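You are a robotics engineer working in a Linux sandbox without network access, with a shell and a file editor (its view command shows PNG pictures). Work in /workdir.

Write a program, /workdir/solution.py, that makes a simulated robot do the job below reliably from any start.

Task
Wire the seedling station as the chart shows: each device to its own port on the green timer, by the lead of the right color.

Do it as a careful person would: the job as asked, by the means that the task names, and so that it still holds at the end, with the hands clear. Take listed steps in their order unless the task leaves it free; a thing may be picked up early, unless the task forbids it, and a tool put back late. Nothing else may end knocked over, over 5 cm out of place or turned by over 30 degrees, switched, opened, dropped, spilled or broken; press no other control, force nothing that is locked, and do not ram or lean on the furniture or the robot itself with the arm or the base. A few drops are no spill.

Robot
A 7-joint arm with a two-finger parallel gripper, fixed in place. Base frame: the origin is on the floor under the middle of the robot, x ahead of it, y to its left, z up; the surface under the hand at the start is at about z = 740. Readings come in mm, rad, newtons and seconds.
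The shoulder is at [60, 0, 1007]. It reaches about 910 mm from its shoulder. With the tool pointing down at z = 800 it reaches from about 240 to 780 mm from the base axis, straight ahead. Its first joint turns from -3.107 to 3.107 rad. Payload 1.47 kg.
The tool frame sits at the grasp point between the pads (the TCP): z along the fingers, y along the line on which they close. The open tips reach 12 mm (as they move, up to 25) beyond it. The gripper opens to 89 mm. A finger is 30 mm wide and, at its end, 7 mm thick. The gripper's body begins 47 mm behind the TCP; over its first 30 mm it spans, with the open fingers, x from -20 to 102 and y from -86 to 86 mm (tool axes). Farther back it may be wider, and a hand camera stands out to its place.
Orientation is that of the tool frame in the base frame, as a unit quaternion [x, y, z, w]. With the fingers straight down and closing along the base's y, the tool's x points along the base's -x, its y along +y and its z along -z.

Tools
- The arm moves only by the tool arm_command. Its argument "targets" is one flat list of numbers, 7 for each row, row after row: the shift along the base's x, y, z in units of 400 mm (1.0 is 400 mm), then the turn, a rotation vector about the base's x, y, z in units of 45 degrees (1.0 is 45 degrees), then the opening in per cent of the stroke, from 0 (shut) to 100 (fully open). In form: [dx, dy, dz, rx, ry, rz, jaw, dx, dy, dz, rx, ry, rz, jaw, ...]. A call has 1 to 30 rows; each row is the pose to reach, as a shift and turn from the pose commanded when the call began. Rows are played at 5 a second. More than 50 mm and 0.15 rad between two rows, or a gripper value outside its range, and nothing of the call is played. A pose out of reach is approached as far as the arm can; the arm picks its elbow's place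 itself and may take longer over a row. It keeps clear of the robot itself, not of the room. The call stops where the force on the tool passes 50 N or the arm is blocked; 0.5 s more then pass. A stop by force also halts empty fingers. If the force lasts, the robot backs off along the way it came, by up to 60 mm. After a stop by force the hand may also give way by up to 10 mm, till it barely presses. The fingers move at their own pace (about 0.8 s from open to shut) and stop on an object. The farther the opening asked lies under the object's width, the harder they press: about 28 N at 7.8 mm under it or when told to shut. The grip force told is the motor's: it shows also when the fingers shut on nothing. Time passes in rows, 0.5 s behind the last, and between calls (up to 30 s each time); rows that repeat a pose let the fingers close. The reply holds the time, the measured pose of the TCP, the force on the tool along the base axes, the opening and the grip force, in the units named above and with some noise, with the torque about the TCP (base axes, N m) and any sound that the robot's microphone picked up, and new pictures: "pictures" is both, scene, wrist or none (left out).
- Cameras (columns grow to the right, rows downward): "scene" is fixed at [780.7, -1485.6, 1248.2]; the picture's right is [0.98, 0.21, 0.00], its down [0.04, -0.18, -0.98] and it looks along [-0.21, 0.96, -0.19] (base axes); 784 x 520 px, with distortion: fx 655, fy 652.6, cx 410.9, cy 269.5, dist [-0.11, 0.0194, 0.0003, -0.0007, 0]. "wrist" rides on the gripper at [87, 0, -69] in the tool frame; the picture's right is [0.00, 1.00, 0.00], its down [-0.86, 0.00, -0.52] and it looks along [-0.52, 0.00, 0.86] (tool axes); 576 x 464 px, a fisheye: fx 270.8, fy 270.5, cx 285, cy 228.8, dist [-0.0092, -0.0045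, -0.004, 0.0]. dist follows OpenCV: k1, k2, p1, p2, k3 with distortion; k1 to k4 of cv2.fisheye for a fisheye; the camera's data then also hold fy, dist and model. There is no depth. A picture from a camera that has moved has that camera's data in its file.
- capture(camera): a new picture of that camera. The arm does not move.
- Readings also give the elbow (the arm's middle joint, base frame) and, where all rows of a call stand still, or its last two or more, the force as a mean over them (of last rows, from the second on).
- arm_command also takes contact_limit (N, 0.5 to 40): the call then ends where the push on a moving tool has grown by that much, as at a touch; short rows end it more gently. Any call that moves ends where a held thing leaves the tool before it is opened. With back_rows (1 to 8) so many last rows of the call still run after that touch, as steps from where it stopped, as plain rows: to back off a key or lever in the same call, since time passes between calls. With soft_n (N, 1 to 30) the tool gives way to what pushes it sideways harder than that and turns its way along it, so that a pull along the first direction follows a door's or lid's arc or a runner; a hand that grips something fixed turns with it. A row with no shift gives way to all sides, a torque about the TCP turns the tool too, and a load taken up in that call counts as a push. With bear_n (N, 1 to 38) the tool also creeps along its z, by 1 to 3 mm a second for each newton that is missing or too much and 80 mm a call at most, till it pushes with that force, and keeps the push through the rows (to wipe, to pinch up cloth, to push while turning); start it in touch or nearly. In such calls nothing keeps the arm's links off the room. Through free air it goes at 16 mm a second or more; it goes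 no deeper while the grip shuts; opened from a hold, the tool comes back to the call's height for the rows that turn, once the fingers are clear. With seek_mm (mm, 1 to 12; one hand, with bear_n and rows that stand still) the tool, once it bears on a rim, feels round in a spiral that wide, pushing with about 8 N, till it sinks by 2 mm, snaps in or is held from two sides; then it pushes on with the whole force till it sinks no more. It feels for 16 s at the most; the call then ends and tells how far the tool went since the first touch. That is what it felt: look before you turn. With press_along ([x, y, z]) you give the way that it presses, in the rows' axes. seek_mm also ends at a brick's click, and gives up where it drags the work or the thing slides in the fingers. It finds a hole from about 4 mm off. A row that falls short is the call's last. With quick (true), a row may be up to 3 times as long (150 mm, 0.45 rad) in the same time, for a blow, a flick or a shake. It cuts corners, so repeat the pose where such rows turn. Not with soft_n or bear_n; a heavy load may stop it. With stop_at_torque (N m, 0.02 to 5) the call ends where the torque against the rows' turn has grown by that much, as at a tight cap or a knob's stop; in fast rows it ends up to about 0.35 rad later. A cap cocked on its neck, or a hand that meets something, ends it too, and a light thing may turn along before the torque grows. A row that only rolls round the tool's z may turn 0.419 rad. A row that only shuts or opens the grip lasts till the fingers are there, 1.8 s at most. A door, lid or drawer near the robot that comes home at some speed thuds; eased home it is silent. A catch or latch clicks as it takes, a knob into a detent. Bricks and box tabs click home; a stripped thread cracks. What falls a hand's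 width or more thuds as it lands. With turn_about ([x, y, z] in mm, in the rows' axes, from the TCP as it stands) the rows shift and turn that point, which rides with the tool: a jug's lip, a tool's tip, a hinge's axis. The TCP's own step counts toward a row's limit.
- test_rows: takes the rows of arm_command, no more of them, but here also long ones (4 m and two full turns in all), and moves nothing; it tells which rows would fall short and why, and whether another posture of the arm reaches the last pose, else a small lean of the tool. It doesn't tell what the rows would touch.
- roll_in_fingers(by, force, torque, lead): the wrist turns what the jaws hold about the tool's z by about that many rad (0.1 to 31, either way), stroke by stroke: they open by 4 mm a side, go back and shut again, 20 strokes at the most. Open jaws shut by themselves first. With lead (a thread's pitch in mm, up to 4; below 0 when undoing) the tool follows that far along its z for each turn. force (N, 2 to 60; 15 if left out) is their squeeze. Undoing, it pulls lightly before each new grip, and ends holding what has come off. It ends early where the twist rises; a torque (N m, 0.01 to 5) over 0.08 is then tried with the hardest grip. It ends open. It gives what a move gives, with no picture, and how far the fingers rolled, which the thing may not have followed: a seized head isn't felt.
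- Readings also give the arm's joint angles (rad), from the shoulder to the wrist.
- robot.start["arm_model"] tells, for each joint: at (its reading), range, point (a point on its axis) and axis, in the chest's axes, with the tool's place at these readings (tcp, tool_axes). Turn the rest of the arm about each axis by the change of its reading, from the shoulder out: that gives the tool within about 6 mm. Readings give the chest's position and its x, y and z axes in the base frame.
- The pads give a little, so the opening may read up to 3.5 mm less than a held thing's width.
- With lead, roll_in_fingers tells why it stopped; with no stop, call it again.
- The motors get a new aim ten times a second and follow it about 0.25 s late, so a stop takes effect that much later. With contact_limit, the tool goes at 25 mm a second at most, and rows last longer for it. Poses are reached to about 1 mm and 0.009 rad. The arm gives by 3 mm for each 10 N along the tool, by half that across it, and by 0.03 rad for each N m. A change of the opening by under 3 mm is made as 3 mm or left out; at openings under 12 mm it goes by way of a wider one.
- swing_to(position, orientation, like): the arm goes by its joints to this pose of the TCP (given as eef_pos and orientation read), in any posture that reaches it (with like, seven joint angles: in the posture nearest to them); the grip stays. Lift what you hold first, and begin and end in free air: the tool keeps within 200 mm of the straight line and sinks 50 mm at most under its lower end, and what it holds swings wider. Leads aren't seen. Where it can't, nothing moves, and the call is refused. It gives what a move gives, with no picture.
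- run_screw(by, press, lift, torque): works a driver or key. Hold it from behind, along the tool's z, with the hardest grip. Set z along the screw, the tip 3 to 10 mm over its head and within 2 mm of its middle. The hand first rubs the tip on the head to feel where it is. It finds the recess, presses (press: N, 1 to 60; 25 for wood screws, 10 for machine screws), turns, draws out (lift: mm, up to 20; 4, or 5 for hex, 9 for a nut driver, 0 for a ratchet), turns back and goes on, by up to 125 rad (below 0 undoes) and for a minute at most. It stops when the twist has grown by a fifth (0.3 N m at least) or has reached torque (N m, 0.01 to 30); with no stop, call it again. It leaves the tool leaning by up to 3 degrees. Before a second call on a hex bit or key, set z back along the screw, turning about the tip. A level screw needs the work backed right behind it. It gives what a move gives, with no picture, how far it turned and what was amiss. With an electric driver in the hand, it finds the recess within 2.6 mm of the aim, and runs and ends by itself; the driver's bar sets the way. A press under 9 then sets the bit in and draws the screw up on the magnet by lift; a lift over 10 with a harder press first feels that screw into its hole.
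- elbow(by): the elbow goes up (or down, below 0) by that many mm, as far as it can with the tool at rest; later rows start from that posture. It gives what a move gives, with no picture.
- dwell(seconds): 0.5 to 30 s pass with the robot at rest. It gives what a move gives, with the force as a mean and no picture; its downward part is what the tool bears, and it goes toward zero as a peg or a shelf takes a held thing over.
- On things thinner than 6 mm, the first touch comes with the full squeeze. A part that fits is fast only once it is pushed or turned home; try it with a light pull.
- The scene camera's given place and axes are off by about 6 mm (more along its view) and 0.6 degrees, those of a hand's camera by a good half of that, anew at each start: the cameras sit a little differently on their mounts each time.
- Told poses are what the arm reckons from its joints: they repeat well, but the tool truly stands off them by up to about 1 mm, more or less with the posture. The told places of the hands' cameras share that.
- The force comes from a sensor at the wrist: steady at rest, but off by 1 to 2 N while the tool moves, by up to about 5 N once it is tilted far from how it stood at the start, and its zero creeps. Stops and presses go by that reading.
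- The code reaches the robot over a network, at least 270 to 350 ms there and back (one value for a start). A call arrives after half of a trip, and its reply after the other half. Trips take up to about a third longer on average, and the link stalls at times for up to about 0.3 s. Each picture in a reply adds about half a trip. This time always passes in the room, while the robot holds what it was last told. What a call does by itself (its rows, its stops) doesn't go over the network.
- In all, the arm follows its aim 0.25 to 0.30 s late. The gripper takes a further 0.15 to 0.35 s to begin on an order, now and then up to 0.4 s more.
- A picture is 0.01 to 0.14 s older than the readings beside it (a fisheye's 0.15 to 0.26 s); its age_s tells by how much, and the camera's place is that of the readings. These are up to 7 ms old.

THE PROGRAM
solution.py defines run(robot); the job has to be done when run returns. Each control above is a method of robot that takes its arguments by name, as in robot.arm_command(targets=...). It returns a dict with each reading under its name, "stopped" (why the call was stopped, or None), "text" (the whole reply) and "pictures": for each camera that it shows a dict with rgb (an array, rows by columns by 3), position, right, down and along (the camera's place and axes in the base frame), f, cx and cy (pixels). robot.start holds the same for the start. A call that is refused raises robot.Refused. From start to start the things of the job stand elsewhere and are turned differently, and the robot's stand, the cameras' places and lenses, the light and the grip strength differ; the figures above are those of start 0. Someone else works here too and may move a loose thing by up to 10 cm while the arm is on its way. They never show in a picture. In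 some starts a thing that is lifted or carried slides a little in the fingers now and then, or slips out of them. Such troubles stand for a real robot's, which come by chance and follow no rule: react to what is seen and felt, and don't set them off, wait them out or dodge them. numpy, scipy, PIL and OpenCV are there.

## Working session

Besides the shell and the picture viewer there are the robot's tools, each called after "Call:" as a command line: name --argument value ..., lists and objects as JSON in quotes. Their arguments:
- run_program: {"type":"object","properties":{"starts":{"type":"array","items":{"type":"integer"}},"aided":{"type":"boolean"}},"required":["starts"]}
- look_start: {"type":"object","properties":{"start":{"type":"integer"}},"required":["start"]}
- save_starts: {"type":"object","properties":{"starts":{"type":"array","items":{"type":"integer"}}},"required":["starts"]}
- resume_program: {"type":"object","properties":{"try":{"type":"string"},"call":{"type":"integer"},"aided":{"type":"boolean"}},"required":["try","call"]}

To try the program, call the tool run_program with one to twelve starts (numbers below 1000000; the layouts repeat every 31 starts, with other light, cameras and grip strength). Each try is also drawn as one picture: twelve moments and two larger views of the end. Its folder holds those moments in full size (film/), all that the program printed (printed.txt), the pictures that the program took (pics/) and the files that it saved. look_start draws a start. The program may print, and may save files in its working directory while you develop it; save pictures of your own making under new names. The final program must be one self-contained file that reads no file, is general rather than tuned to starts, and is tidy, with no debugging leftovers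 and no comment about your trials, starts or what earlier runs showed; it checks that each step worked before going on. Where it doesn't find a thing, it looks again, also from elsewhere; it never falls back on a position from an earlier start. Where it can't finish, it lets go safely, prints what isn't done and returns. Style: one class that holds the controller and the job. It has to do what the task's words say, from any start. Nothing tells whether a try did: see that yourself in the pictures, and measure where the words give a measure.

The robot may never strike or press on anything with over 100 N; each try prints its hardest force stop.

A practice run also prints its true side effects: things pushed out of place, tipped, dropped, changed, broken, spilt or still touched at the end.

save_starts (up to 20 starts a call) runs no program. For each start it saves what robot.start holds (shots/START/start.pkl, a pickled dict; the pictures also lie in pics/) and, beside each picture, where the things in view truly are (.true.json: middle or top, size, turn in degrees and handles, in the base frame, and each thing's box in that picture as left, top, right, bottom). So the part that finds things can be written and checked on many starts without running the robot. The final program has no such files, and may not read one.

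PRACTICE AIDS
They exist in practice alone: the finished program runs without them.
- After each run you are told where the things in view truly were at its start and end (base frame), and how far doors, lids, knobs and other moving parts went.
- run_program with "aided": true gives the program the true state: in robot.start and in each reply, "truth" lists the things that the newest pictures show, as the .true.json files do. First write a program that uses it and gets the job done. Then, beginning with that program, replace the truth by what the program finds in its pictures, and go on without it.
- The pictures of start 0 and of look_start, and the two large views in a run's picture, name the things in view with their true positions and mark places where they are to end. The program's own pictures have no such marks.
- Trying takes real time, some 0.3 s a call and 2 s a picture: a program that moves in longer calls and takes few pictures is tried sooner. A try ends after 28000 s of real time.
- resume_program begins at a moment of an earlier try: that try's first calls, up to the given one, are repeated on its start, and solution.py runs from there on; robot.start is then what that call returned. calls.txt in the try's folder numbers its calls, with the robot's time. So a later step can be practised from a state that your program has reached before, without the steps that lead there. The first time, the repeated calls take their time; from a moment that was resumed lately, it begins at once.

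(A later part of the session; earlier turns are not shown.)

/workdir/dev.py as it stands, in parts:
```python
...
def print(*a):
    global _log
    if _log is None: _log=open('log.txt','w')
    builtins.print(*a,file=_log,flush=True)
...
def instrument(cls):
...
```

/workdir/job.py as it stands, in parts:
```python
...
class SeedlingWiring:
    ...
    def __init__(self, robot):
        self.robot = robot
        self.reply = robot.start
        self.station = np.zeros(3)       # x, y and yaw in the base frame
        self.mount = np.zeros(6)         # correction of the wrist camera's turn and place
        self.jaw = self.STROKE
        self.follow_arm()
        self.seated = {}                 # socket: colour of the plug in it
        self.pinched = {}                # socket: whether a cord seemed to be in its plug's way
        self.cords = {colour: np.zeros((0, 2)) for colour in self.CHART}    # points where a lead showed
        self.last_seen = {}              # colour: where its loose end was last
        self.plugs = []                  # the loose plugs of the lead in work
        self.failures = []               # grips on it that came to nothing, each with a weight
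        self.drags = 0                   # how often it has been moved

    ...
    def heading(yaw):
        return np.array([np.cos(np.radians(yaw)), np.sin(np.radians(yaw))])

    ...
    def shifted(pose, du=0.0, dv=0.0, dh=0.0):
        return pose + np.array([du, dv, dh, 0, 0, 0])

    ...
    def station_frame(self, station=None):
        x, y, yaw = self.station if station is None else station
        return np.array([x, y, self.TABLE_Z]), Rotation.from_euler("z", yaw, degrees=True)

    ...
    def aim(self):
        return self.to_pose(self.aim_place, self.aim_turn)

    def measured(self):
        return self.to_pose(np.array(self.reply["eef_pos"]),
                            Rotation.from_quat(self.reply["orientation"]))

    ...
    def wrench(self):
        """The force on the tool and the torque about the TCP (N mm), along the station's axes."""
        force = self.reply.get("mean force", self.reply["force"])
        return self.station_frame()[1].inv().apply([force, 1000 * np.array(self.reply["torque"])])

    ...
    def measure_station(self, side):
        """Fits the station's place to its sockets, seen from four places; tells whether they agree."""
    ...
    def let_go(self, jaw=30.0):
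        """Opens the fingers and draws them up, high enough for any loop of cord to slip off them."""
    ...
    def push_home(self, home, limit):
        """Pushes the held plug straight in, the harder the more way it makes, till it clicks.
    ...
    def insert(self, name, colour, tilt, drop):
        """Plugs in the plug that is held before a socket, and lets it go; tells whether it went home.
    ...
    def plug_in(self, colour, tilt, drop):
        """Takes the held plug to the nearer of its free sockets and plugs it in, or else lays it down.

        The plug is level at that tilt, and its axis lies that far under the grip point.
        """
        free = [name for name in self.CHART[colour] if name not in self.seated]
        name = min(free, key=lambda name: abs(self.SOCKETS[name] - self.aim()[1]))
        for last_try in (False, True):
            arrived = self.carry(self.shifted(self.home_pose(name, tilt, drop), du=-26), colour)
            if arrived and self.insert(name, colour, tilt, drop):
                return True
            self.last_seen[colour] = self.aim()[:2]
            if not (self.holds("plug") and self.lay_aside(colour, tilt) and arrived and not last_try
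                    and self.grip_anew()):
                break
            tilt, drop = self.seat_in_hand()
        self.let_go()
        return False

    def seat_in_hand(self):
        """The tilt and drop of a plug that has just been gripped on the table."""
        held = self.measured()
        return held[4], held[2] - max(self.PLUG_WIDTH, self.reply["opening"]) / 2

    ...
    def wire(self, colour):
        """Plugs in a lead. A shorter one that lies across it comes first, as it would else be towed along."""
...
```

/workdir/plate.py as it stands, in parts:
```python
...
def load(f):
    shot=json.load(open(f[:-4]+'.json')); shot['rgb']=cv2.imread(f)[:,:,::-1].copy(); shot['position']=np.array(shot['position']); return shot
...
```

Call:
resume_program --try "057_start853" --call 356

```text
start 853: the program ran to its end; ended at 1029 s after 0 calls; force stops 0; side effects: red lead a is still touched; picture: runs/058_start853/film.png
truly, at the start (base frame, mm): red lead middle [611.0, 234.0, 820.0]; red plug middle [687.0, 269.0, 748.0], turned -72.0 degrees; red plug middle [702.0, 224.0, 748.0], turned -72.0 degrees; yellow lead middle [164.0, 568.0, 743.0]; yellow plug middle [207.0, 671.0, 748.0], turned -28.0 degrees; yellow plug middle [249.0, 648.0, 748.0], turned -28.0 degrees; blue lead middle [726.0, 178.0, 743.0]; blue plug middle [834.0, 214.0, 748.0], turned -84.0 degrees; blue plug middle [839.0, 166.0, 748.0], turned -84.0 degrees; white lead middle [60.0, 697.0, 742.0]; white plug middle [174.0, 800.0, 748.0], turned -57.0 degrees; white plug middle [200.0, 760.0, 748.0], turned -57.0 degrees
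truly, at the end (base frame, mm): red lead middle [467.0, 142.0, 755.0]; red plug middle [433.0, 295.0, 786.0], turned 20.0 degrees; red plug middle [588.0, 164.0, 754.0], turned -136.0 degrees; yellow lead middle [301.0, 395.0, 757.0]; yellow plug middle [273.0, 467.0, 780.0], turned -45.0 degrees; yellow plug middle [366.0, 375.0, 780.0], turned -45.0 degrees; blue lead middle [746.0, 108.0, 743.0]; blue plug middle [820.0, 197.0, 748.0], turned -48.0 degrees; blue plug middle [842.0, 165.0, 748.0], turned -54.0 degrees; white lead middle [60.0, 697.0, 742.0]; wiring chart middle [710.0, 565.0, 873.0], turned -44.0 degrees
t: 1028.6
eef_pos: [428.1, 293.4, 805.2]
orientation: [-0.386, 0.912, 0.001, 0.14]
force: [-18.9, -18.1, 2.1]
mean force: [-18.7, -18.05, 2.33]
torque: [-0.23, 0.2, -0.04]
opening: 16.1
finger_force: 27.8
joint angles: [-0.072, 0.239, 0.7, 2.431, -0.702, 0.319, -2.702]
elbow: [170.0, 26.0, 1281.9]
joints allow a turn about the tool's z of: [6.283, -0.698]
chest position: [-0.4, -0.5, 1006.9]
chest axes: [[1.0, 0.0, 0.0005], [0.0, 1.0, 0.0004], [-0.0005, -0.0004, 1.0]]
```

```bash
cd /workdir && cp solution_v14.py solution.py && python - <<'E'
import json,glob
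L=[l.split() for l in open('runs/057_start853/calls.txt')]
t=[float(l[1]) for l in L]
print(' '.join(f"{l[0]}:{t[i]-t[i-1]:.1f}{'' if l[3]=='arm_command' else '('+l[3][0]+')'}" for i,l in enumerate(L) if 480<=i<=700))
for n in ('350','469','573','581','582','660','746','938'):
    j=json.load(open(f'runs/057_start853/pics/{n}_wrist.json')); print(n,{k:v for k,v in j.items() if k in ('t','position','age_s')})
E
```

```text
481:1.7 482:1.9 483:2.4 484:1.3 485:1.6 486:1.5 487:1.5 488:1.5 489:1.6 490:1.7 491:1.9 492:1.7 493:1.3 494:1.5 495:1.6 496:1.5 497:1.5 498:1.5 499:1.6 500:1.5 501:1.5 502:1.6 503:1.5 504:1.7 505:1.9 506:2.4 507:1.4 508:1.5 509:1.5 510:1.5 511:1.6 512:1.5 513:1.7 514:1.8 515:2.3 516:1.3 517:1.8 518:2.0 519:1.9 520:2.3 521:1.9 522:10.0 523:2.3 524:3.0 525:3.5 526:2.3 527:2.3 528:2.1 529:3.4 530:1.1 531:2.0 532:1.3 533:1.4 534:1.3 535:1.4 536:3.5 537:1.1 538:2.1 539:1.7 540:2.3 541:1.4 542:1.5 543:1.5 544:1.5 545:1.5 546:1.5 547:1.6 548:1.5 549:1.6 550:1.5 551:1.5 552:2.0 553:1.7 554:2.0 555:2.2 556:1.3 557:1.5 558:1.5 559:1.6 560:1.5 561:1.6 562:1.7 563:1.9 564:2.3 565:1.4 566:1.5 567:1.5 568:1.5 569:1.6 570:1.4 571:1.8 572:2.1 573:2.3 574:1.3 575:1.6 576:1.5 577:1.5 578:1.6 579:1.6 580:1.7 581:1.9 582:2.2 583:1.3 584:1.6 585:1.6 586:1.5 587:1.5 588:1.6 589:1.7 590:2.1 591:2.2 592:1.4 593:1.5 594:1.6 595:1.6 596:1.5 597:1.5 598:1.8 599:1.7 600:2.4 601:1.3 602:1.9 603:2.0 604:2.0 605:2.6 606:1.7 607:1.1 608:1.9 609:3.4 610:1.1 611:2.1 612:1.4 613:1.3 614:1.4 615:1.3 616:3.6 617:1.1 618:2.1 619:1.8 620:2.1 621:1.3 622:1.6 623:1.5 624:1.6 625:1.6 626:1.5 627:1.5 628:1.5 629:1.5 630:1.5 631:1.5 632:1.9 633:2.0 634:1.9 635:2.1 636:1.4 637:1.5 638:1.5 639:1.6 640:1.6 641:1.5 642:1.7 643:1.9 644:2.3 645:1.4 646:1.5 647:1.5 648:1.5 649:1.6 650:1.4 651:1.8 652:1.9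 653:2.3 654:1.4 655:1.5 656:1.6 657:1.7 658:1.5 659:1.6 660:1.7 661:2.0 662:2.3 663:1.4 664:1.5 665:1.6 666:1.5 667:1.5 668:1.5 669:1.8 670:1.9 671:2.3 672:1.3 673:1.6 674:1.6 675:1.5 676:1.5 677:1.5 678:1.5 679:1.5 680:1.6 681:1.7 682:1.7 683:1.8 684:1.7 685:1.4 686:2.0(e) 687:1.1 688:1.3(e) 689:2.0 690:1.2(e) 691:2.0 692:2.9 693:1.7 694:10.0 695:2.8 696:2.1 697:2.3 698:8.2 699:3.8 700:2.9(e) 701:1.5
350 {'position': [677.2, 164.2, 875.7], 'age_s': 0.199}
469 {'position': [319.1, 225.5, 840.1], 'age_s': 0.174}
573 {'position': [320.8, 227.1, 837.1], 'age_s': 0.172}
581 {'position': [394.0, 188.1, 1000.0], 'age_s': 0.176}
582 {'position': [305.9, 170.7, 871.6], 'age_s': 0.179}
660 {'position': [319.9, 225.1, 840.6], 'age_s': 0.18}
746 {'position': [319.5, 223.8, 853.5], 'age_s': 0.196}
938 {'position': [330.2, 158.7, 875.6], 'age_s': 0.201}
```

```bash
cd /workdir && cat > resume853.py <<'E'
import sys; sys.path.insert(0,'/workdir')
import numpy as np, job, dev
def run(robot):
    s=dev.instrument(job.SeedlingWiring)(robot)
    s.station=np.array([394.5,366.8,45.0])
    s.jaw=0
    def truth():
        r=robot.capture(camera="wrist"); org,fr=s.station_frame()
        for t in r['truth']:
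            if t['name']=='red plug':
                dev.print('   TRUE',np.round(fr.inv().apply(np.array(t['centre'])-org),1).tolist(),{k:v for k,v in t.items() if k not in('name','centre','box')})
    dev.print('at',s.measured().round(1)); truth()
    home=s.shifted(s.measured(),du=20)
    mv=s.move
    def move(*a,**k):
        r=mv(*a,**k); dev.print('   T',s.wrench().round(0).tolist()); truth(); return r
    s.move=move
    p=s.push_home(home,32); dev.print(p)
E
cp resume853.py solution.py
```

```text
(no output)
```

Call:
resume_program --try "057_start853" --call 539 --aided true

```text
start 853: the program ran to its end; ended at 1380 s after 27 calls; force stops 0; side effects: red lead a is still touched; picture: runs/059_start853/film.png
truly, at the start (base frame, mm): red lead middle [611.0, 234.0, 820.0]; red plug middle [687.0, 269.0, 748.0], turned -72.0 degrees; red plug middle [702.0, 224.0, 748.0], turned -72.0 degrees; yellow lead middle [164.0, 568.0, 743.0]; yellow plug middle [207.0, 671.0, 748.0], turned -28.0 degrees; yellow plug middle [249.0, 648.0, 748.0], turned -28.0 degrees; blue lead middle [726.0, 178.0, 743.0]; blue plug middle [834.0, 214.0, 748.0], turned -84.0 degrees; blue plug middle [839.0, 166.0, 748.0], turned -84.0 degrees; white lead middle [60.0, 697.0, 742.0]; white plug middle [174.0, 800.0, 748.0], turned -57.0 degrees; white plug middle [200.0, 760.0, 748.0], turned -57.0 degrees
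truly, at the end (base frame, mm): red lead middle [467.0, 146.0, 754.0]; red plug middle [436.0, 298.0, 785.0], turned 36.0 degrees; red plug middle [588.0, 164.0, 754.0], turned -136.0 degrees; yellow lead middle [301.0, 395.0, 757.0]; yellow plug middle [273.0, 467.0, 780.0], turned -45.0 degrees; yellow plug middle [366.0, 375.0, 780.0], turned -45.0 degrees; blue lead middle [746.0, 108.0, 743.0]; blue plug middle [820.0, 197.0, 748.0], turned -48.0 degrees; blue plug middle [842.0, 165.0, 748.0], turned -54.0 degrees; white lead middle [60.0, 697.0, 742.0]; wiring chart middle [710.0, 565.0, 873.0], turned -44.0 degrees
```

```bash
cd /workdir && cp solution_v14.py solution.py && d=$(ls -d runs/*_start853 | tail -1) && echo $d && cat $d/log.txt; cat $d/printed.txt
```

```text
runs/059_start853
at [-40.9 -77.8  41.1 359.8  14.8  -6. ]
   TRUE [-44.1, -77.3, 47.0] {'size': [16.0, 16.0, 52.0], 'yaw': 32.0, 'tilt': 116, 'foot_top_z': [767.0, 806.0]}
   TRUE [-6.6, -280.2, 14.0] {'size': [16.0, 16.0, 52.0], 'yaw': -136.0, 'tilt': 65, 'foot_top_z': [736.0, 772.0]}
>> push_home
  #1 arm_ t=1354.3 at=[-24.0, -78.5, 41.3, -0.1, 14.8, -6.0] F=[-0.1, -0.3, -0.6] w=16.1 q137=0.5,0.1,-2.9  
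   T [[-0.0, -0.0, -1.0], [42.0, -42.0, 0.0]]
   TRUE [-27.1, -77.3, 47.0] {'size': [16.0, 16.0, 52.0], 'yaw': 32.0, 'tilt': 116, 'foot_top_z': [767.0, 806.0]}
   TRUE [-6.6, -280.2, 14.0] {'size': [16.0, 16.0, 52.0], 'yaw': -136.0, 'tilt': 65, 'foot_top_z': [736.0, 772.0]}
  #2 arm_ t=1356.2 at=[-24.1, -78.3, 41.4, -0.0, 14.9, -5.9] F=[0.0, -0.2, -0.5] w=16.1 q137=0.5,0.1,-2.9  
   T [[0.0, -0.0, -1.0], [21.0, 7.0, -10.0]]
   TRUE [-27.1, -77.3, 47.0] {'size': [16.0, 16.0, 52.0], 'yaw': 32.0, 'tilt': 116, 'foot_top_z': [767.0, 806.0]}
   TRUE [-6.6, -280.2, 14.0] {'size': [16.0, 16.0, 52.0], 'yaw': -136.0, 'tilt': 65, 'foot_top_z': [736.0, 772.0]}
  #3 arm_ t=1358.3 at=[-21.7, -78.1, 42.4, -0.0, 14.9, -5.9] F=[-0.0, -0.2, -0.5] w=16.1 q137=0.5,0.1,-2.9  
   T [[-0.0, -0.0, -0.0], [21.0, -21.0, 0.0]]
   TRUE [-25.0, -78.0, 48.0] {'size': [16.0, 16.0, 52.0], 'yaw': 32.0, 'tilt': 116, 'foot_top_z': [768.0, 807.0]}
   TRUE [-6.6, -280.2, 14.0] {'size': [16.0, 16.0, 52.0], 'yaw': -136.0, 'tilt': 65, 'foot_top_z': [736.0, 772.0]}
  #4 arm_ t=1360.4 at=[-19.3, -77.5, 42.2, -0.0, 14.9, -5.9] F=[-0.0, -0.2, -0.5] w=16.1 q137=0.5,0.1,-2.9  
   T [[-0.0, -0.0, -1.0], [35.0, -21.0, 0.0]]
   TRUE [-22.8, -77.3, 48.0] {'size': [16.0, 16.0, 52.0], 'yaw': 32.0, 'tilt': 116, 'foot_top_z': [768.0, 807.0]}
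   TRUE [-6.6, -280.2, 14.0] {'size': [16.0, 16.0, 52.0], 'yaw': -136.0, 'tilt': 65, 'foot_top_z': [736.0, 772.0]}
  #5 arm_ t=1362.5 at=[-18.5, -78.4, 42.5, -0.2, 14.6, -6.0] F=[-4.0, -0.5, 0.2] w=16.1 q137=0.5,0.1,-2.9  
   T [[-4.0, -1.0, 0.0], [35.0, -35.0, -10.0]]
   TRUE [-21.4, -77.3, 48.0] {'size': [16.0, 16.0, 52.0], 'yaw': 32.0, 'tilt': 116, 'foot_top_z': [769.0, 807.0]}
   TRUE [-6.6, -280.2, 14.0] {'size': [16.0, 16.0, 52.0], 'yaw': -136.0, 'tilt': 65, 'foot_top_z': [736.0, 772.0]}
  #6 arm_ t=1364.5 at=[-18.5, -78.4, 42.4, -0.3, 14.5, -6.1] F=[-7.6, -0.7, 0.2] w=16.1 q137=0.5,0.1,-2.9  
   T [[-8.0, -1.0, 0.0], [-14.0, 14.0, -40.0]]
   TRUE [-21.4, -77.3, 48.0] {'size': [16.0, 16.0, 52.0], 'yaw': 32.0, 'tilt': 116, 'foot_top_z': [769.0, 807.0]}
   TRUE [-6.6, -280.2, 14.0] {'size': [16.0, 16.0, 52.0], 'yaw': -136.0, 'tilt': 65, 'foot_top_z': [736.0, 772.0]}
  #7 arm_ t=1366.8 at=[-18.6, -78.4, 42.5, -0.2, 14.4, -6.1] F=[-12.9, 0.7, 1.7] w=16.1 q137=0.5,0.1,-2.9  
   T [[-13.0, 1.0, 2.0], [21.0, -21.0, 10.0]]
   TRUE [-21.4, -77.3, 48.0] {'size': [16.0, 16.0, 52.0], 'yaw': 32.0, 'tilt': 116, 'foot_top_z': [769.0, 807.0]}
   TRUE [-6.6, -280.2, 14.0] {'size': [16.0, 16.0, 52.0], 'yaw': -136.0, 'tilt': 65, 'foot_top_z': [736.0, 772.0]}
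  #8 arm_ t=1368.8 at=[-18.5, -78.3, 42.4, -0.4, 14.5, -6.0] F=[-16.5, 0.9, 1.5] w=16.1 q137=0.5,0.1,-2.9  
   T [[-17.0, 1.0, 1.0], [0.0, 0.0, 10.0]]
   TRUE [-21.4, -77.3, 48.0] {'size': [16.0, 16.0, 52.0], 'yaw': 32.0, 'tilt': 116, 'foot_top_z': [769.0, 807.0]}
   TRUE [-6.6, -280.2, 14.0] {'size': [16.0, 16.0, 52.0], 'yaw': -136.0, 'tilt': 65, 'foot_top_z': [736.0, 772.0]}
  #9 arm_ t=1370.8 at=[-18.1, -78.5, 42.0, -0.0, 14.9, -5.8] F=[-19.8, 0.4, 0.8] w=16.1 q137=0.5,0.1,-2.9  
   T [[-20.0, 0.0, 1.0], [42.0, -0.0, 10.0]]
   TRUE [-21.4, -77.3, 48.0] {'size': [16.0, 16.0, 52.0], 'yaw': 34.0, 'tilt': 117, 'foot_top_z': [768.0, 807.0]}
   TRUE [-6.6, -280.2, 14.0] {'size': [16.0, 16.0, 52.0], 'yaw': -136.0, 'tilt': 65, 'foot_top_z': [736.0, 772.0]}
  #10 arm_ t=1372.9 at=[-17.8, -78.2, 41.5, -0.2, 14.2, -6.1] F=[-22.1, 0.1, -0.8] w=16.1 q137=0.5,0.1,-2.9  
   T [[-22.0, 0.0, -1.0], [28.0, 28.0, 0.0]]
   TRUE [-21.4, -77.3, 47.0] {'size': [16.0, 16.0, 52.0], 'yaw': 33.0, 'tilt': 118, 'foot_top_z': [767.0, 807.0]}
   TRUE [-6.6, -280.2, 14.0] {'size': [16.0, 16.0, 52.0], 'yaw': -136.0, 'tilt': 65, 'foot_top_z': [736.0, 772.0]}
  #11 arm_ t=1375.0 at=[-16.6, -78.4, 40.2, -0.1, 14.5, -6.2] F=[-23.8, -1.0, -2.4] w=16.1 q137=0.5,0.1,-2.9  
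   T [[-24.0, -1.0, -2.0], [42.0, 113.0, -30.0]]
   TRUE [-20.7, -78.0, 46.0] {'size': [16.0, 16.0, 52.0], 'yaw': 35.0, 'tilt': 121, 'foot_top_z': [765.0, 807.0]}
   TRUE [-6.6, -280.2, 14.0] {'size': [16.0, 16.0, 52.0], 'yaw': -136.0, 'tilt': 65, 'foot_top_z': [736.0, 772.0]}
  #12 arm_ t=1377.2 at=[-15.0, -78.6, 38.6, -0.4, 14.6, -6.3] F=[-23.4, -0.7, -4.5] w=16.1 q137=0.5,0.1,-2.9  
   T [[-23.0, -1.0, -5.0], [35.0, 106.0, -20.0]]
   TRUE [-19.3, -78.0, 45.0] {'size': [16.0, 16.0, 52.0], 'yaw': 36.0, 'tilt': 125, 'foot_top_z': [763.0, 807.0]}
   TRUE [-6.6, -280.2, 14.0] {'size': [16.0, 16.0, 52.0], 'yaw': -136.0, 'tilt': 65, 'foot_top_z': [736.0, 772.0]}
  #13 arm_ t=1379.7 at=[-14.6, -78.5, 38.5, -0.2, 15.2, -6.2] F=[-0.6, -0.1, -0.5] w=16.1 q137=0.5,0.1,-2.9  
   T [[-1.0, -0.0, -0.0], [35.0, 7.0, 0.0]]
   TRUE [-19.3, -78.0, 45.0] {'size': [16.0, 16.0, 52.0], 'yaw': 36.0, 'tilt': 126, 'foot_top_z': [762.0, 807.0]}
   TRUE [-6.6, -280.2, 14.0] {'size': [16.0, 16.0, 52.0], 'yaw': -136.0, 'tilt': 65, 'foot_top_z': [736.0, 772.0]}
<< push_home False
namespace(clicked=False, pinched=np.False_, place=array([-15.00023616, -78.64100909,  38.58068071, 359.56128266,
        14.60462336,  -6.26043239]), way=np.float64(9.08927876702684), height=np.float64(12.0))
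```

```bash
cd /workdir && cmp solution.py solution_v14.py && echo "solution is v14" && sed -n 640,1003p solution.py; cat build.sh; ls parts
```

```text
solution is v14
        return ndimage.map_coordinates(layer, cells, order=1, output=float)

    def tail(self, table, colour, plug):
        """How surely a cord leaves the back of a plug: 0 for none, 0.5 where that is hidden."""
        along = self.heading(plug[2])
        back, side = np.meshgrid(np.arange(20.0, 46, 2), np.linspace(-1, 1, 9))
        points = plug[:2] - back[..., None] * along + (side * (back - 12) / 5)[..., None] * [-along[1], along[0]]
        points = points + (points - table.eye[:2]) * 4 / table.eye[2]
        hidden = 1 - self.on_map(table.seen, points)
        return (self.on_map(table.colours[colour], points) + 0.5 * hidden).max(0).mean()

    def fit_plug(self, table, colour, cell):
        """Fits a plug's outline to the colour round a cell of the map."""
        window = tuple(slice(max(0, i - 42), i + 43, 2) for i in cell)
        mask, seen, points = table.colours[colour][window], table.seen[window], table.points[window]
        middle = table.points[tuple(cell)]
        middle = middle + (table.eye[:2] - middle) * 6 / table.eye[2]

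        def match(plug):
            distance = self.outline(table.eye, plug, points) - np.clip(plug[3], -0.5, 2.5)
            inside, near = self.above(-distance, 0, 0.4), self.above(-distance, -6, 0.5)
            common = (inside * mask).sum()
            return common / ((inside * (0.5 + 0.5 * seen)).sum() + (near * mask).sum() - common)

        def merit(plug):
            return match(plug) + 0.3 * self.tail(table, colour, plug)

        starts = [np.r_[middle + shift * self.heading(yaw), yaw, 1.0]
                  for yaw in range(0, 360, 15) for shift in (-5, 0, 5)]
        starts.sort(key=merit, reverse=True)
        other_way = next(start for start in starts if abs(self.wrap(start[2] - starts[0][2])) > 120)
        steps = np.vstack([np.zeros(4), np.diag([2, 2, 7, 0.7])])
        fits = [minimize(lambda plug: -match(plug), start, method="Nelder-Mead",
                         options={"initial_simplex": start + steps, "xatol": 0.2, "fatol": 0.002}).x
                for start in (starts[0], other_way)]
        second, best = sorted(fits, key=merit)
        return SimpleNamespace(colour=colour, place=best[:3], match=match(best), sure=merit(best) - merit(second),
                               tail=self.tail(table, colour, best), fresh=True)

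    def find_plugs(self, table, colour):
        """The loose plugs of a colour, the best match first."""
        fill = cv2.GaussianBlur(table.colours[colour].astype(np.float32), (0, 0), 6)
        cells = np.argwhere((fill > 0.5) & (fill == ndimage.maximum_filter(fill, 17)))
        cells = sorted(cells, key=lambda cell: -fill[tuple(cell)])[:6]
        plugs = [self.fit_plug(table, colour, cell) for cell in cells]
        return self.distinct(plug for plug in plugs if plug.match > 0.58 and plug.tail > 0.35)

    @staticmethod
    def distinct(plugs):
        kept = []
        for plug in sorted(plugs, key=lambda plug: -plug.match):
            if all(np.hypot(*(plug.place - other.place)[:2]) > 17 for other in kept):
                kept.append(plug)
        return kept

    def find_cord(self, table, colour):
        """Straight bits of a lead's cord, as (u, v, yaw)."""
        points = table.points[table.colours[colour] > 0.6]
        bits = []
        for seed in points[np.unique(points // 14, axis=0, return_index=True)[1]]:
            near = points[np.linalg.norm(points - seed, axis=1) < 16]
            if len(near) > 50:
                spread, axes = np.linalg.eigh(np.cov(near.T))
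                if spread[0] < 9 and spread[1] > 55:
                    bits.append(np.r_[near.mean(0), self.direction(axes[:, 1])])
        return np.reshape(bits, (-1, 3))

    def survey(self, pose, colour, jaw):
        """Maps the table from a pose, and brings what is known of the cords and of a lead's plugs up to date."""
        table = self.map_table(self.look(pose, jaw=jaw))
        for name, mask in table.colours.items():
            cells, counts = np.unique(table.points[mask > 0.6] // 7, axis=0, return_counts=True)
            old = self.cords[name]
            self.cords[name] = np.vstack([old[self.on_map(table.seen, old) < 0.5], 7 * cells[counts > 8] + 3.5])
        around = 18 * self.grid([-1, 0, 1], [-1, 0, 1], [0]).reshape(-1, 3)[:, :2]
        unseen = [SimpleNamespace(**{**vars(plug), "fresh": False}) for plug in self.plugs
                  if self.on_map(table.seen, plug.place[:2] + around).min() < 0.5]
        self.plugs = self.distinct(self.find_plugs(table, colour) + unseen)[:self.loose_ends(colour)]
        if self.plugs:
            self.last_seen[colour] = self.plugs[0].place[:2]
        return table

    def lead_length(self, colour):
        port, device = self.CHART[colour]
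        return abs(self.SOCKETS[port] - self.SOCKETS[device]) + 270

    def loose_ends(self, colour):
        return 2 - list(self.seated.values()).count(colour)

    def tails(self, colour):
        """Where a lead's cord leaves its seated plugs."""
        return [np.array([-42.0, self.SOCKETS[name]]) for name in self.seated if self.seated[name] == colour]

    def crossers(self, colour):
        """The other leads that lie across a lead, where both are wholly loose."""
        def reaches_into(guest, host):
            near = host[cdist(host, guest).min(1, initial=np.inf) < 80].astype(np.float32)
            return len(near) > 2 and 2 <= sum(cv2.pointPolygonTest(cv2.convexHull(near), point, True) > 3
                                              for point in guest.tolist())

        loose = {name: self.cords[name] for name in self.CHART if self.loose_ends(name) == 2}
        own = loose.pop(colour, np.zeros((0, 2)))
        return [name for name, cord in loose.items() if reaches_into(own, cord) and reaches_into(cord, own)]

    def along_cord(self, colour, starts, ends):
        """The lengths of cord from some points of a lead to others; gaps count threefold."""
        nodes = np.vstack([starts, ends, self.cords[colour]])
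        steps = cdist(nodes, nodes) + 1e-6
        lengths = dijkstra(np.where(steps < 16, steps, 3 * steps - 32), indices=range(len(starts)))
        return lengths[:, len(starts):len(starts) + len(ends)]

    def hidden_plug(self, colour):
        """A guess at a plug that doesn't show: just beyond the far end of its cord."""
        points = self.cords[colour]
        points = points[(cdist(points, points) < 25).sum(1) > 3]
        if len(points) < 10:
            return None
        starts = [plug.place[:2] for plug in self.plugs] + self.tails(colour)
        lengths = self.along_cord(colour, starts or [points[points[:, 0].argmin()]], points)
        end = points[lengths.min(0).argmax()]
        yaw = self.direction(end - points[np.linalg.norm(points - end, axis=1) < 45].mean(0))
        return SimpleNamespace(colour=colour, place=np.r_[end + 25 * self.heading(yaw), yaw], match=0.0, fresh=False)

    # ------------------------------------------------------------------ choosing a grip

    def tip_height(self, pose, jaw):
        """The grip point's height when, turned as in a pose, the finger tips touch the table."""
        slope = abs(self.tool_turn(pose).as_matrix()[2])
        return slope @ [15, jaw / 2 + 7, self.TIP_DEPTH - self.GRIP_DEPTH]

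    def grip_pose(self, point, turn, jaw, lift):
        """The pose of a grip with the tips that far off the table, and the hand's room on the way to it."""
        pose = np.r_[point, 0, turn]
        pose[2] = self.tip_height(pose, jaw) + lift
        way = (pose, self.backed(pose, self.HOVER / 2), self.backed(pose, self.HOVER))
        room = np.inf if all(map(self.in_reach, way[::2])) else 0.0
        for step in way:
            room = room and min(room, self.clearance(step, jaw))
        return pose, room

    def direct_pose(self, place, jaw=28.0, lift=1.2):
        """The best way to hold a plug (u, v, yaw) for plugging it in, as (cost, pose), or None."""
        point = place[:2] - self.SETBACK * self.heading(place[2])
        for tilt in (self.TILT, self.TILT + 5, self.TILT - 5):
            pose, room = self.grip_pose(point, (place[2], tilt, 0), jaw, lift)
            if room > 5:
                return abs(tilt - self.TILT) / 10 + 10 / room, pose
        return None

    def footprint(self, point, yaw, jaw):
        """Points of the table, a mm apart, over which the fingers land and shut."""
        along = self.heading(yaw)
        local = self.grid(np.arange(-16, 17), np.arange(-jaw / 2 - 7.5, jaw / 2 + 8), [0]).reshape(-1, 3)[:, :2]
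        return point + local @ [along, [-along[1], along[0]]]

    def clutter(self, table, plug, point, yaw, jaw):
        """What else lies under the fingers at a plug, in sq. mm: flat on the table, and as high as the plug."""
        points = self.footprint(point, yaw, jaw)
        distance = self.outline(table.eye, plug.place, points)
        taken, thick = (self.on_map(layer, points) > 0.6 for layer in (table.taken, table.thick))
        across = self.on_map(table.taken - table.colours[plug.colour], points) > 0.8
        return (taken & (distance > 3.5)).sum(), (thick & (distance > 3.5)).sum() + (across & (distance < -3)).sum()

    def new_grip(self, kind, plug, pose, jaw, cost, leash=0.0):
        """A grip, whose cost includes the way to it and its earlier failures."""
        change = self.backed(self.wound(pose), self.HOVER) - self.aim()
        way = np.hypot(*change[:2]) + 0.5 * abs(change[3:]).sum()
        cost += min(way / 20, 1.2 + way / 600)
        for failed, weight in self.failures:
            apart, askew = np.hypot(*(pose - failed.pose)[:2]), abs(self.wrap(2 * (pose - failed.pose)[3])) / 2
            if failed.kind == kind and (apart < 35 if kind == "cord" else apart < 12 and askew < 20):
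                cost += weight
        return SimpleNamespace(kind=kind, plug=plug, pose=pose, jaw=jaw, cost=cost, leash=leash, way=None)

    def direct_grips(self, table, plug):
        """Grips from which a plug can go straight into a socket. The tips stay above cords that lie by it."""
        point = plug.place[:2] - self.SETBACK * self.heading(plug.place[2])
        for jaw in (32.0, 26.0, 21.0) if plug.match > 0.62 else ():
            flat, high = self.clutter(table, plug, point, plug.place[2], jaw)
            found = high < 15 and self.direct_pose(plug.place, jaw, 1.2 if flat < 8 else 4.8)
            if found:
                cost = found[0] + (32 - jaw) / 12 + 0.8 * (flat >= 8) + 5 * (0.85 - plug.match)
                yield self.new_grip("direct", plug, found[1], jaw, cost)

    def plug_grips(self, table, plug, thorough):
        """Grips that serve only to move a plug: by one end, askew, or leaning away from the station."""
        leans = sorted((abs(tilt) / 30 + abs(roll) / 10, tilt, roll)
                       for tilt, roll in product(range(-24, 25, 6), repeat=2))
        holds = [(0, 0), (0, -25), (0, 25), (0, -50), (0, 50), (-18, 0), (18, 0)]
        for (shift, skew), back in product(holds, (0, 180)) if plug.match > 0.6 else ():
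            point = plug.place[:2] + shift * self.heading(plug.place[2])
            yaw, jaw = plug.place[2] + skew + back, 26.0 + abs(skew) / 2
            flat, high = self.clutter(table, plug, point, yaw, jaw)
            for cost, tilt, roll in leans if high < (60 if thorough else 15) else ():
                if abs(roll) + abs(skew) / 4 + 12 * (flat >= 8) > 25:
                    continue
                pose, room = self.grip_pose(point, (yaw, tilt, roll), jaw, 0.8 if flat < 8 else 4.5)
                if room > (3 if thorough else 6):
                    cost += 4 + abs(skew) / 25 + abs(shift) / 15 + high / 20 + (flat >= 8) + 12 / room
                    yield self.new_grip("plug", plug, pose, jaw, cost)
                    break

    def cord_holds(self, table, bit, thorough):
        """The least slanted ways to hold a bit of cord (u, v, yaw), as (pose, opening, cost)."""
        holds = []
        for skew, lean in product((0, -35, 35), (0, 10, 20)):
            jaw = 22.0 + abs(skew) / 2.5
            points = self.footprint(bit[:2], bit[2] + skew, jaw)
            beside = abs((points - bit[:2]) @ self.heading(bit[2] + 90)) > 7
            clutter = (self.on_map(table.taken, points[beside]) > 0.6).sum()
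            for back, tilt in product((0, 180), {lean, -lean}) if clutter < (150 if thorough else 12) else ():
                pose, room = self.grip_pose(bit[:2], (bit[2] + skew + back, tilt, 0), jaw, 0.0)
                if room > 6:
                    holds.append((pose, jaw, abs(skew) / 30 + lean / 10 + 12 / room + clutter / 30))
            if holds:
                break
        return holds

    def cord_grips(self, table, plugs, thorough):
        """Grips on a cord, by which its plugs can be drawn into the open."""
        colour = plugs[0].colour
        bits = self.find_cord(table, colour)
        leashes = self.along_cord(colour, [plug.place[:2] for plug in plugs], bits[:, :2])
        for bit, index, leash in zip(bits, leashes.argmin(0), leashes.min(0)):
            aloft = any(np.hypot(*(bit[:2] - tail)) < 70 for tail in self.tails(colour))
            if not aloft and 50 < leash < self.lead_length(colour) - 120:
                for pose, jaw, cost in self.cord_holds(table, bit, thorough):
                    yield self.new_grip("cord", plugs[index], pose, jaw, cost + 6 + abs(leash - 70) / 100, leash)

    def slack_grips(self, table, colour, edge):
        """Grips that draw a cord toward the station, if it leaves the table at some of these points of the edge."""
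        exits = edge[self.on_map(table.colours[colour], edge) > 0.6]
        for bit in self.find_cord(table, colour) if len(exits) > 2 else ():
            apart = np.linalg.norm(exits - bit[:2], axis=1).min()
            for pose, jaw, cost in self.cord_holds(table, bit, True) if apart < 70 else ():
                grip = self.new_grip("cord", None, pose, jaw, cost + apart / 20)
                lifted = self.shifted(self.wound(pose), dh=self.DRAG_HEIGHT - pose[2])
                goal = self.within_stops(np.r_[self.LANE + 25, lifted[1:]], 0)
                grip.way = [lifted, goal]
                if self.room_along([*grip.way, self.shifted(goal, dh=8 - goal[2])], 32.0) > 6:
                    yield grip

    def rakes(self, plug, others):
        """Ways to slide a plug out of a corner, with the shut fingers slanting down beyond it or onto its top."""
        for turn, roll in product(range(0, 360, 10), (30, -30, 45, -45)) if plug.match > 0.6 else ():
            askew = abs(self.wrap(2 * turn)) / 2
            if askew > 40:
                continue
            yaw = plug.place[2] + turn
            outward = self.heading(yaw - np.sign(roll) * 90)
            end = plug.place + np.r_[60 * outward, 0]
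            if end[0] < self.BENCH[0] + 60 or any(np.hypot(*(end - other.place)[:2]) < 40 for other in others):
                continue
            for beyond, lift in ((21 + askew / 5, 8), (14 + askew / 5, 13), (6, 16)):
                pose, room = self.grip_pose(plug.place[:2] - beyond * outward, (yaw, 0, roll), 0.0, lift)
                goal = self.shifted(pose, *70 * outward)
                if room > 3 and self.room_along([pose, goal], 0.0) > 3:
                    cost = 6 + lift / 4 + askew / 30 + 8 / room + 3 * (not self.direct_pose(end))
                    grip = self.new_grip("rake", plug, pose, 0.0, cost)
                    grip.way = [goal]
                    yield grip
                    break

    def choose_grip(self, table, colour, thorough):
        """The best grip on a lead, with the way to move it unless it serves to plug it in; or None."""
        plugs = list(self.plugs)
        guess = len(plugs) < self.loose_ends(colour) and self.hidden_plug(colour)
        if guess and (thorough or (guess.place[0] > 30 and abs(guess.place[1]) < 325)):
            plugs.append(guess)
        grips = [grip for plug in plugs for grip in self.direct_grips(table, plug)]
        stuck = [plug for plug in plugs if not any(grip.plug is plug and grip.cost < 6 for grip in grips)]
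        helps = [grip for plug in stuck for grip in self.plug_grips(table, plug, thorough)]
        # A plug that only its cord can draw out of a corner comes first, while that cord lies in the open.
        cornered = [plug for plug in stuck if not self.direct_pose(plug.place)
                    and not any(grip.plug is plug for grip in helps)]
        for grip in grips:
            grip.cost += 2.5 * any(abs(plug.place[1]) < abs(grip.plug.place[1]) for plug in plugs)
            grip.cost += max(0, 16 - 4 * self.drags) * any(plug is not grip.plug for plug in cornered)
        if stuck and min([grip.cost for grip in grips], default=np.inf) > 8.5:
            helps += self.cord_grips(table, plugs, thorough)
            for plug, kind in product(stuck, ("plug", "cord")):
                alike = [grip for grip in helps if grip.plug is plug and grip.kind == kind]
                if alike:
                    grip = min(alike, key=lambda grip: grip.cost)
                    cost, grip.way = self.plan_drag(grip, [other for other in plugs if other is not plug])
                    grip.cost += cost
                    grips += [grip] if grip.way else []
            for plug in stuck:
                grips += self.rakes(plug, [other for other in plugs if other is not plug])
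        return next(filter(self.has_exit, sorted(grips, key=lambda grip: grip.cost)), None)

    def has_exit(self, grip):
        """Whether there is a free way between the lane and the place above a grip."""
        hover = self.backed(self.wound(grip.pose), self.HOVER)
        lane = self.pulled_in(self.in_lane(np.r_[hover[:2], 170, hover[3], 0, 0]))
        return any(self.room_along([hover, *way], grip.jaw) > 3
                   for way in self.routes(hover, lane, (110, 170, 230), None))

    def trail(self, start, goals, place, leash):
        """Where a plug (u, v, yaw) ends that trails behind the hand, and how much it rubs along the station."""
        places, rubs = np.tile(place[:2], (len(goals), 1)), np.zeros(len(goals))
        for share in np.linspace(0, 1, 21)[1:]:
            cord = places - (start[:2] + share * (goals - start[:2])) + 1e-6
            places = places - cord * np.maximum(0, 1 - leash / np.linalg.norm(cord, axis=1))[:, None]
            rubs += np.maximum(0, 20 - self.distance_to(self.SOLIDS, np.c_[places, np.full(len(places), 5)]))
        if leash:
            return np.c_[places, self.direction(places - goals)], rubs
        yaw = place[2] + self.wrap(2 * (start[3] - place[2])) / 2
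        return np.c_[places, np.full(len(places), yaw)], rubs

    def plan_drag(self, grip, others):
        """How to move a grip so that its plug, and the lead's other one, lie in the open: (cost, way)."""
        start, place, colour = self.wound(grip.pose), grip.plug.place, grip.plug.colour
        goals = self.grid(np.arange(-200, 130, 25), np.arange(-550, 551, 25), [0]).reshape(-1, 3)[:, :2]
        lengths = np.linalg.norm(goals - start[:2], axis=1)
        keep = (lengths > 30) & (lengths < 300)
        for tail in self.tails(colour):
            slack = max(np.hypot(*(start[:2] - tail)) + 20, self.lead_length(colour) - grip.leash - 130)
            keep &= np.linalg.norm(goals - tail, axis=1) < slack
        goals, lengths = goals[keep], lengths[keep]

        span = place[:2] - start[:2]
        ends, rubs = self.trail(start, goals, place, min(grip.leash, 1.1 * np.hypot(*span)))
        turns = self.wrap(ends[:, 2] - self.direction(span)) * (grip.leash > 0)
        cords = np.vstack([(1e4, 0), *(self.cords[other] for other in self.CHART if other != colour)])
        own = np.vstack([(1e4, 0), self.cords[colour]])
        costs = (lengths / 200 + rubs / 60 + abs(turns) / 90
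                 + np.maximum(0, 30 - cdist(ends[:, :2], cords).min(1)) / 12
                 + np.maximum(0, 25 - cdist(ends[:, :2], own).min(1)) / 12 * (grip.leash == 0)
                 + np.maximum(0, 25 - cdist((goals + start[:2]) / 2, cords).min(1)) / 30
                 + np.maximum(0, 45 - np.linalg.norm(ends[:, :2] - place[:2], axis=1)) / 10
                 + np.maximum(0, self.BENCH[0] + 75 - ends[:, 0]) / 8
                 + np.maximum(0, abs(ends[:, 1]) - 520) / 8)
        outcomes = [ends]
        for other in others:
            # A lead is stiff: held near its bend, it moves as a whole, and its plugs close up.
            whole = grip.leash > 0.2 * self.lead_length(colour)
            reach = 1.05 * np.hypot(*(other.place[:2] - start[:2]))
            outcomes.append(self.trail(start, goals, other.place, reach)[0] if whole
                            else np.tile(other.place, (len(goals), 1)))
            gaps = np.linalg.norm((outcomes[-1] - ends)[:, :2], axis=1)
            across = self.heading((self.direction(span) if grip.leash else place[2]) + 90)
            toward = (goals - start[:2]) @ across * np.sign((other.place - place)[:2] @ across)
            costs += np.maximum(0, (30 if whole else 55) - gaps) / 6 + np.maximum(0, toward) / 50

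        @lru_cache(maxsize=None)
        def is_cornered(*cell):
            return not self.direct_pose(np.multiply(cell, (8, 8, 12)))

        best = (np.inf, None)
        lifted = self.backed(start, max(0.0, self.DRAG_HEIGHT - start[2]))
        errors = np.array([(0, 0, 0), (20, 0, 15), (20, 0, -15), (0, 20, 0), (0, -20, 0)])
        for i in np.argsort(costs):
            if costs[i] >= best[0]:
                break
            goal = self.within_stops(np.r_[goals[i], lifted[2], start[3] + turns[i], start[4], 0], 0)
            cost = costs[i] + sum(weight * is_cornered(*np.round(end / (8, 8, 12)))
                                  for weight, outcome in zip((1.2, 0.6), outcomes) for end in outcome[i] + errors)
            halfway = np.r_[(lifted[:4] + goal[:4]) / 2, lifted[4:]]
            way = [lifted, halfway, goal, self.shifted(goal, dh=8 - goal[2])]
            if cost < best[0] and self.room_along(way, 32.0) > min(6, self.clearance(lifted, 32.0) - 1):
                best = (cost, way[:3])
        return best

cd /workdir; cat parts/*.py > job.py
00_head.py
10_motion.py
20_camera.py
30_station.py
40_leads.py
50_grips.py
60_handling.py
70_job.py
99_tail.py
```

```bash
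cd /workdir && sed -n 500,558p solution.py; diff -r parts parts_v14 && echo parts-same; cat an.sh; cat p.sh; cat devsol.py
```

```text
            return np.vstack([
                self.project(self.view(shot, x[:3], x[3:]), np.array([*map(self.socket_place, found)]))
                - np.array([*found.values()]) for shot, found in sightings if found])

        def residuals(x):
            return np.r_[misses(x).ravel() / 0.5, (x[:3] - guess) / [30, 30, 5], x[3:6] / 0.005, x[6:] / [3, 3, 6]]

        x = np.r_[self.station, self.mount]
        for loss in ("soft_l1", "cauchy"):
            x = least_squares(residuals, x, loss=loss, f_scale=2.0, x_scale="jac").x
        self.station, self.mount = x[:3], x[3:]
        return int((np.linalg.norm(misses(x), axis=1) < 1.5).sum())

    def lock_on(self, shot):
        """Tries places round the station's guessed one, and keeps that which fits the most sockets in a picture."""
        guess, best = self.station, (3, self.station, np.zeros(6))
        for change in product((0, -16, 16), (0, -16, 16), (0, -6, 6)):
            self.station, self.mount = guess + change, np.zeros(6)
            for span in (12, 5):
                found = self.find_sockets(self.view(shot), self.SOCKETS, span)
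                matched = self.fit_station([(shot, found)]) if len(found) > 2 else 0
            if matched > best[0]:
                best = (matched, self.station, self.mount)
        matched, self.station, self.mount = best
        return matched > 3

    def measure_station(self, side):
        """Fits the station's place to its sockets, seen from four places; tells whether they agree."""
        sightings = []
        for v, h, yaw in ((30, 95, -15), (170, 80, -5), (-40, 85, -35), (-170, 80, 20)):
            shot = self.look(self.pulled_in([-90, side * v, h, side * yaw, 10, 0])).shot
            if not (sightings or self.lock_on(shot)):
                return False
            sightings.append((shot, self.find_sockets(self.view(shot), self.SOCKETS, 6)))
            matched = self.fit_station(sightings)
        return matched >= 12

    def find_station(self):
        """Finds the station by its colours, then measures it by its sockets, from another place if that fails."""
        score, guess = self.guess_station(self.robot.start["pictures"]["wrist"])
        for bearing in (20, -25, 60, -60):
            if score > 6.0:
                break
            pose = np.r_[self.SHOULDER[:2] + 330 * self.heading(bearing), 340, bearing + 15, 0, 0]
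            self.move(self.wound(pose))
            score, guess = max((score, guess), self.guess_station(self.look().shot), key=lambda fit: fit[0])
        if score < 5.0:
            return False
        self.station = guess
        near = 1 if self.aim()[3] - self.bearing(self.aim()) > 180 else -1
        for u, h, side in ((-100, 170, near), (-60, 230, -near), (-30, 280, near), (-120, 200, -near)):
            overview = self.look(self.pulled_in([u, side * 60, h, -side * 10, 5, 0]))
            score, guess = self.guess_station(overview.shot)
            if score > 6.0:
                self.station = guess
            if self.measure_station(side):
                return True
        return False

parts-same
# anomalies only
for d in "$@"; do python br.py $d | grep -v -E "^#[0-9]+ x[1-4] \([a-z]+,direct,[^ ]* s[0-9.]+\)  plug_in=True$|^$|^#[0-9]+ x[1-4] \([a-z,]+\[[^ ]* s[^ ]*\) $" | cut -c1-${W:-260} | sed 's/runs\///' | awk '/^==/{printf "\n%s ",$2; next} /^\[.*inspect=True/{sub(/^\[[^]]*\]/,""); printf "%s",$0; next} {printf "\n  %s",$0}'; echo -n " moves=$(python br.py $d | grep -c ',to,')"; done; echo
# p.sh run a b [width]
awk -v a=$2 -v b=$3 '/^  #/{n=substr($1,2)+0} n>=a&&n<=b' runs/$1/log.txt | sed -E 's/ t=[0-9.]+//; s/, /,/g; s/; the commanded.*//; s/the force on the tool changed by as much as was asked/touch/; s/ q137=[^ ]*//; s/stops so far: [0-9]+(,the hardest at [0-9]+ N)?//; s/ arm_//; s/^ +//' | cut -c1-${4:-150}
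import sys; sys.path.insert(0,'/workdir')
import job, dev
def run(robot):
    dev.instrument(job.SeedlingWiring)(robot).work()
```

```bash
cd /workdir && python - <<'E'
import re
def sub(path,a,b):
    s=open(path).read(); assert s.count(a)==1,(path,a,s.count(a)); open(path,'w').write(s.replace(a,b))
sub('parts/00_head.py',
"""        self.plugs = []                  # the loose plugs of the lead in work
""",
"""        self.balked = {}                 # colour: where a plug was laid down that would not go in
        self.plugs = []                  # the loose plugs of the lead in work
""")
sub('parts/50_grips.py',
'''        """Grips from which a plug can go straight into a socket. The tips stay above cords that lie by it."""
        point = plug.place[:2] - self.SETBACK * self.heading(plug.place[2])
''',
'''        """Grips from which a plug can go straight into a socket. The tips stay above cords that lie by it.

        A plug that would not go in may be tipped up by its cord, so it waits till the lead lies another way.
        """
        point = plug.place[:2] - self.SETBACK * self.heading(plug.place[2])
        balked = np.hypot(*(point - self.balked.get(plug.colour, np.inf))) < 35
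''')
sub('parts/50_grips.py',
"cost = found[0] + (32 - jaw) / 12 + 0.8 * (flat >= 8) + 5 * (0.85 - plug.match)",
"cost = found[0] + (32 - jaw) / 12 + 0.8 * (flat >= 8) + 5 * (0.85 - plug.match) + 20 * balked")
sub('parts/60_handling.py',
"""            tilt, drop = self.seat_in_hand()
        self.let_go()
        return False
""",
"""            tilt, drop = self.seat_in_hand()
        if arrived and last_try:
            self.balked[colour] = self.aim()[:2]
        self.let_go()
        return False
""")
E
bash build.sh; diff job.py solution_v14.py
cat > resume853.py <<'E'
import sys; sys.path.insert(0,'/workdir')
import numpy as np, job, dev
def run(robot):
    s=dev.instrument(job.SeedlingWiring)(robot)
    s.station=np.array([394.5,366.8,45.0])
    s.seated={n:'yellow' for n in s.CHART['yellow']}; s.pinched=dict.fromkeys(s.seated,False)
    s.jaw=s.reply['opening']
    s.balked['red']=s.aim()[:2]; s.last_seen['red']=s.aim()[:2]
    dev.print('balked',s.balked,s.aim())
    s.let_go()
    dev.print('measured',s.measure_station(-1),s.station,s.mount)
    s.wire('red')
    dev.print(s.seated)
E
cp resume853.py solution.py
```

```text
82d81
<         self.balked = {}                 # colour: where a plug was laid down that would not go in
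816,819c815
<         """Grips from which a plug can go straight into a socket. The tips stay above cords that lie by it.
< 
<         A plug that would not go in may be tipped up by its cord, so it waits till the lead lies another way.
<         """
---
>         """Grips from which a plug can go straight into a socket. The tips stay above cords that lie by it."""
821d816
<         balked = np.hypot(*(point - self.balked.get(plug.colour, np.inf))) < 35
826c821
<                 cost = found[0] + (32 - jaw) / 12 + 0.8 * (flat >= 8) + 5 * (0.85 - plug.match) + 20 * balked
---
>                 cost = found[0] + (32 - jaw) / 12 + 0.8 * (flat >= 8) + 5 * (0.85 - plug.match)
1250,1251d1244
<         if arrived and last_try:
<             self.balked[colour] = self.aim()[:2]
```

Call:
resume_program --try "057_start853" --call 521 --aided true

```text
start 853: the program ran to its end; ended at 1963 s after 263 calls; force stops 0; side effects: none; picture: runs/060_start853/film.png
truly, at the start (base frame, mm): red lead middle [611.0, 234.0, 820.0]; red plug middle [687.0, 269.0, 748.0], turned -72.0 degrees; red plug middle [702.0, 224.0, 748.0], turned -72.0 degrees; yellow lead middle [164.0, 568.0, 743.0]; yellow plug middle [207.0, 671.0, 748.0], turned -28.0 degrees; yellow plug middle [249.0, 648.0, 748.0], turned -28.0 degrees; blue lead middle [726.0, 178.0, 743.0]; blue plug middle [834.0, 214.0, 748.0], turned -84.0 degrees; blue plug middle [839.0, 166.0, 748.0], turned -84.0 degrees; white lead middle [60.0, 697.0, 742.0]; white plug middle [174.0, 800.0, 748.0], turned -57.0 degrees; white plug middle [200.0, 760.0, 748.0], turned -57.0 degrees
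truly, at the end (base frame, mm): red lead middle [249.0, 380.0, 769.0]; red plug middle [439.0, 301.0, 780.0], turned -46.0 degrees; red plug middle [217.0, 524.0, 780.0], turned -45.0 degrees; yellow lead middle [301.0, 395.0, 757.0]; yellow plug middle [273.0, 467.0, 780.0], turned -45.0 degrees; yellow plug middle [366.0, 375.0, 780.0], turned -45.0 degrees; blue lead middle [746.0, 108.0, 743.0]; blue plug middle [820.0, 197.0, 748.0], turned -48.0 degrees; blue plug middle [842.0, 165.0, 748.0], turned -54.0 degrees; white lead middle [60.0, 697.0, 742.0]; white plug middle [174.0, 800.0, 748.0], turned -57.0 degrees; white plug middle [200.0, 760.0, 748.0], turned -57.0 degrees; seedling flat middle [447.0, 755.0, 779.0], turned -45.0 degrees
```

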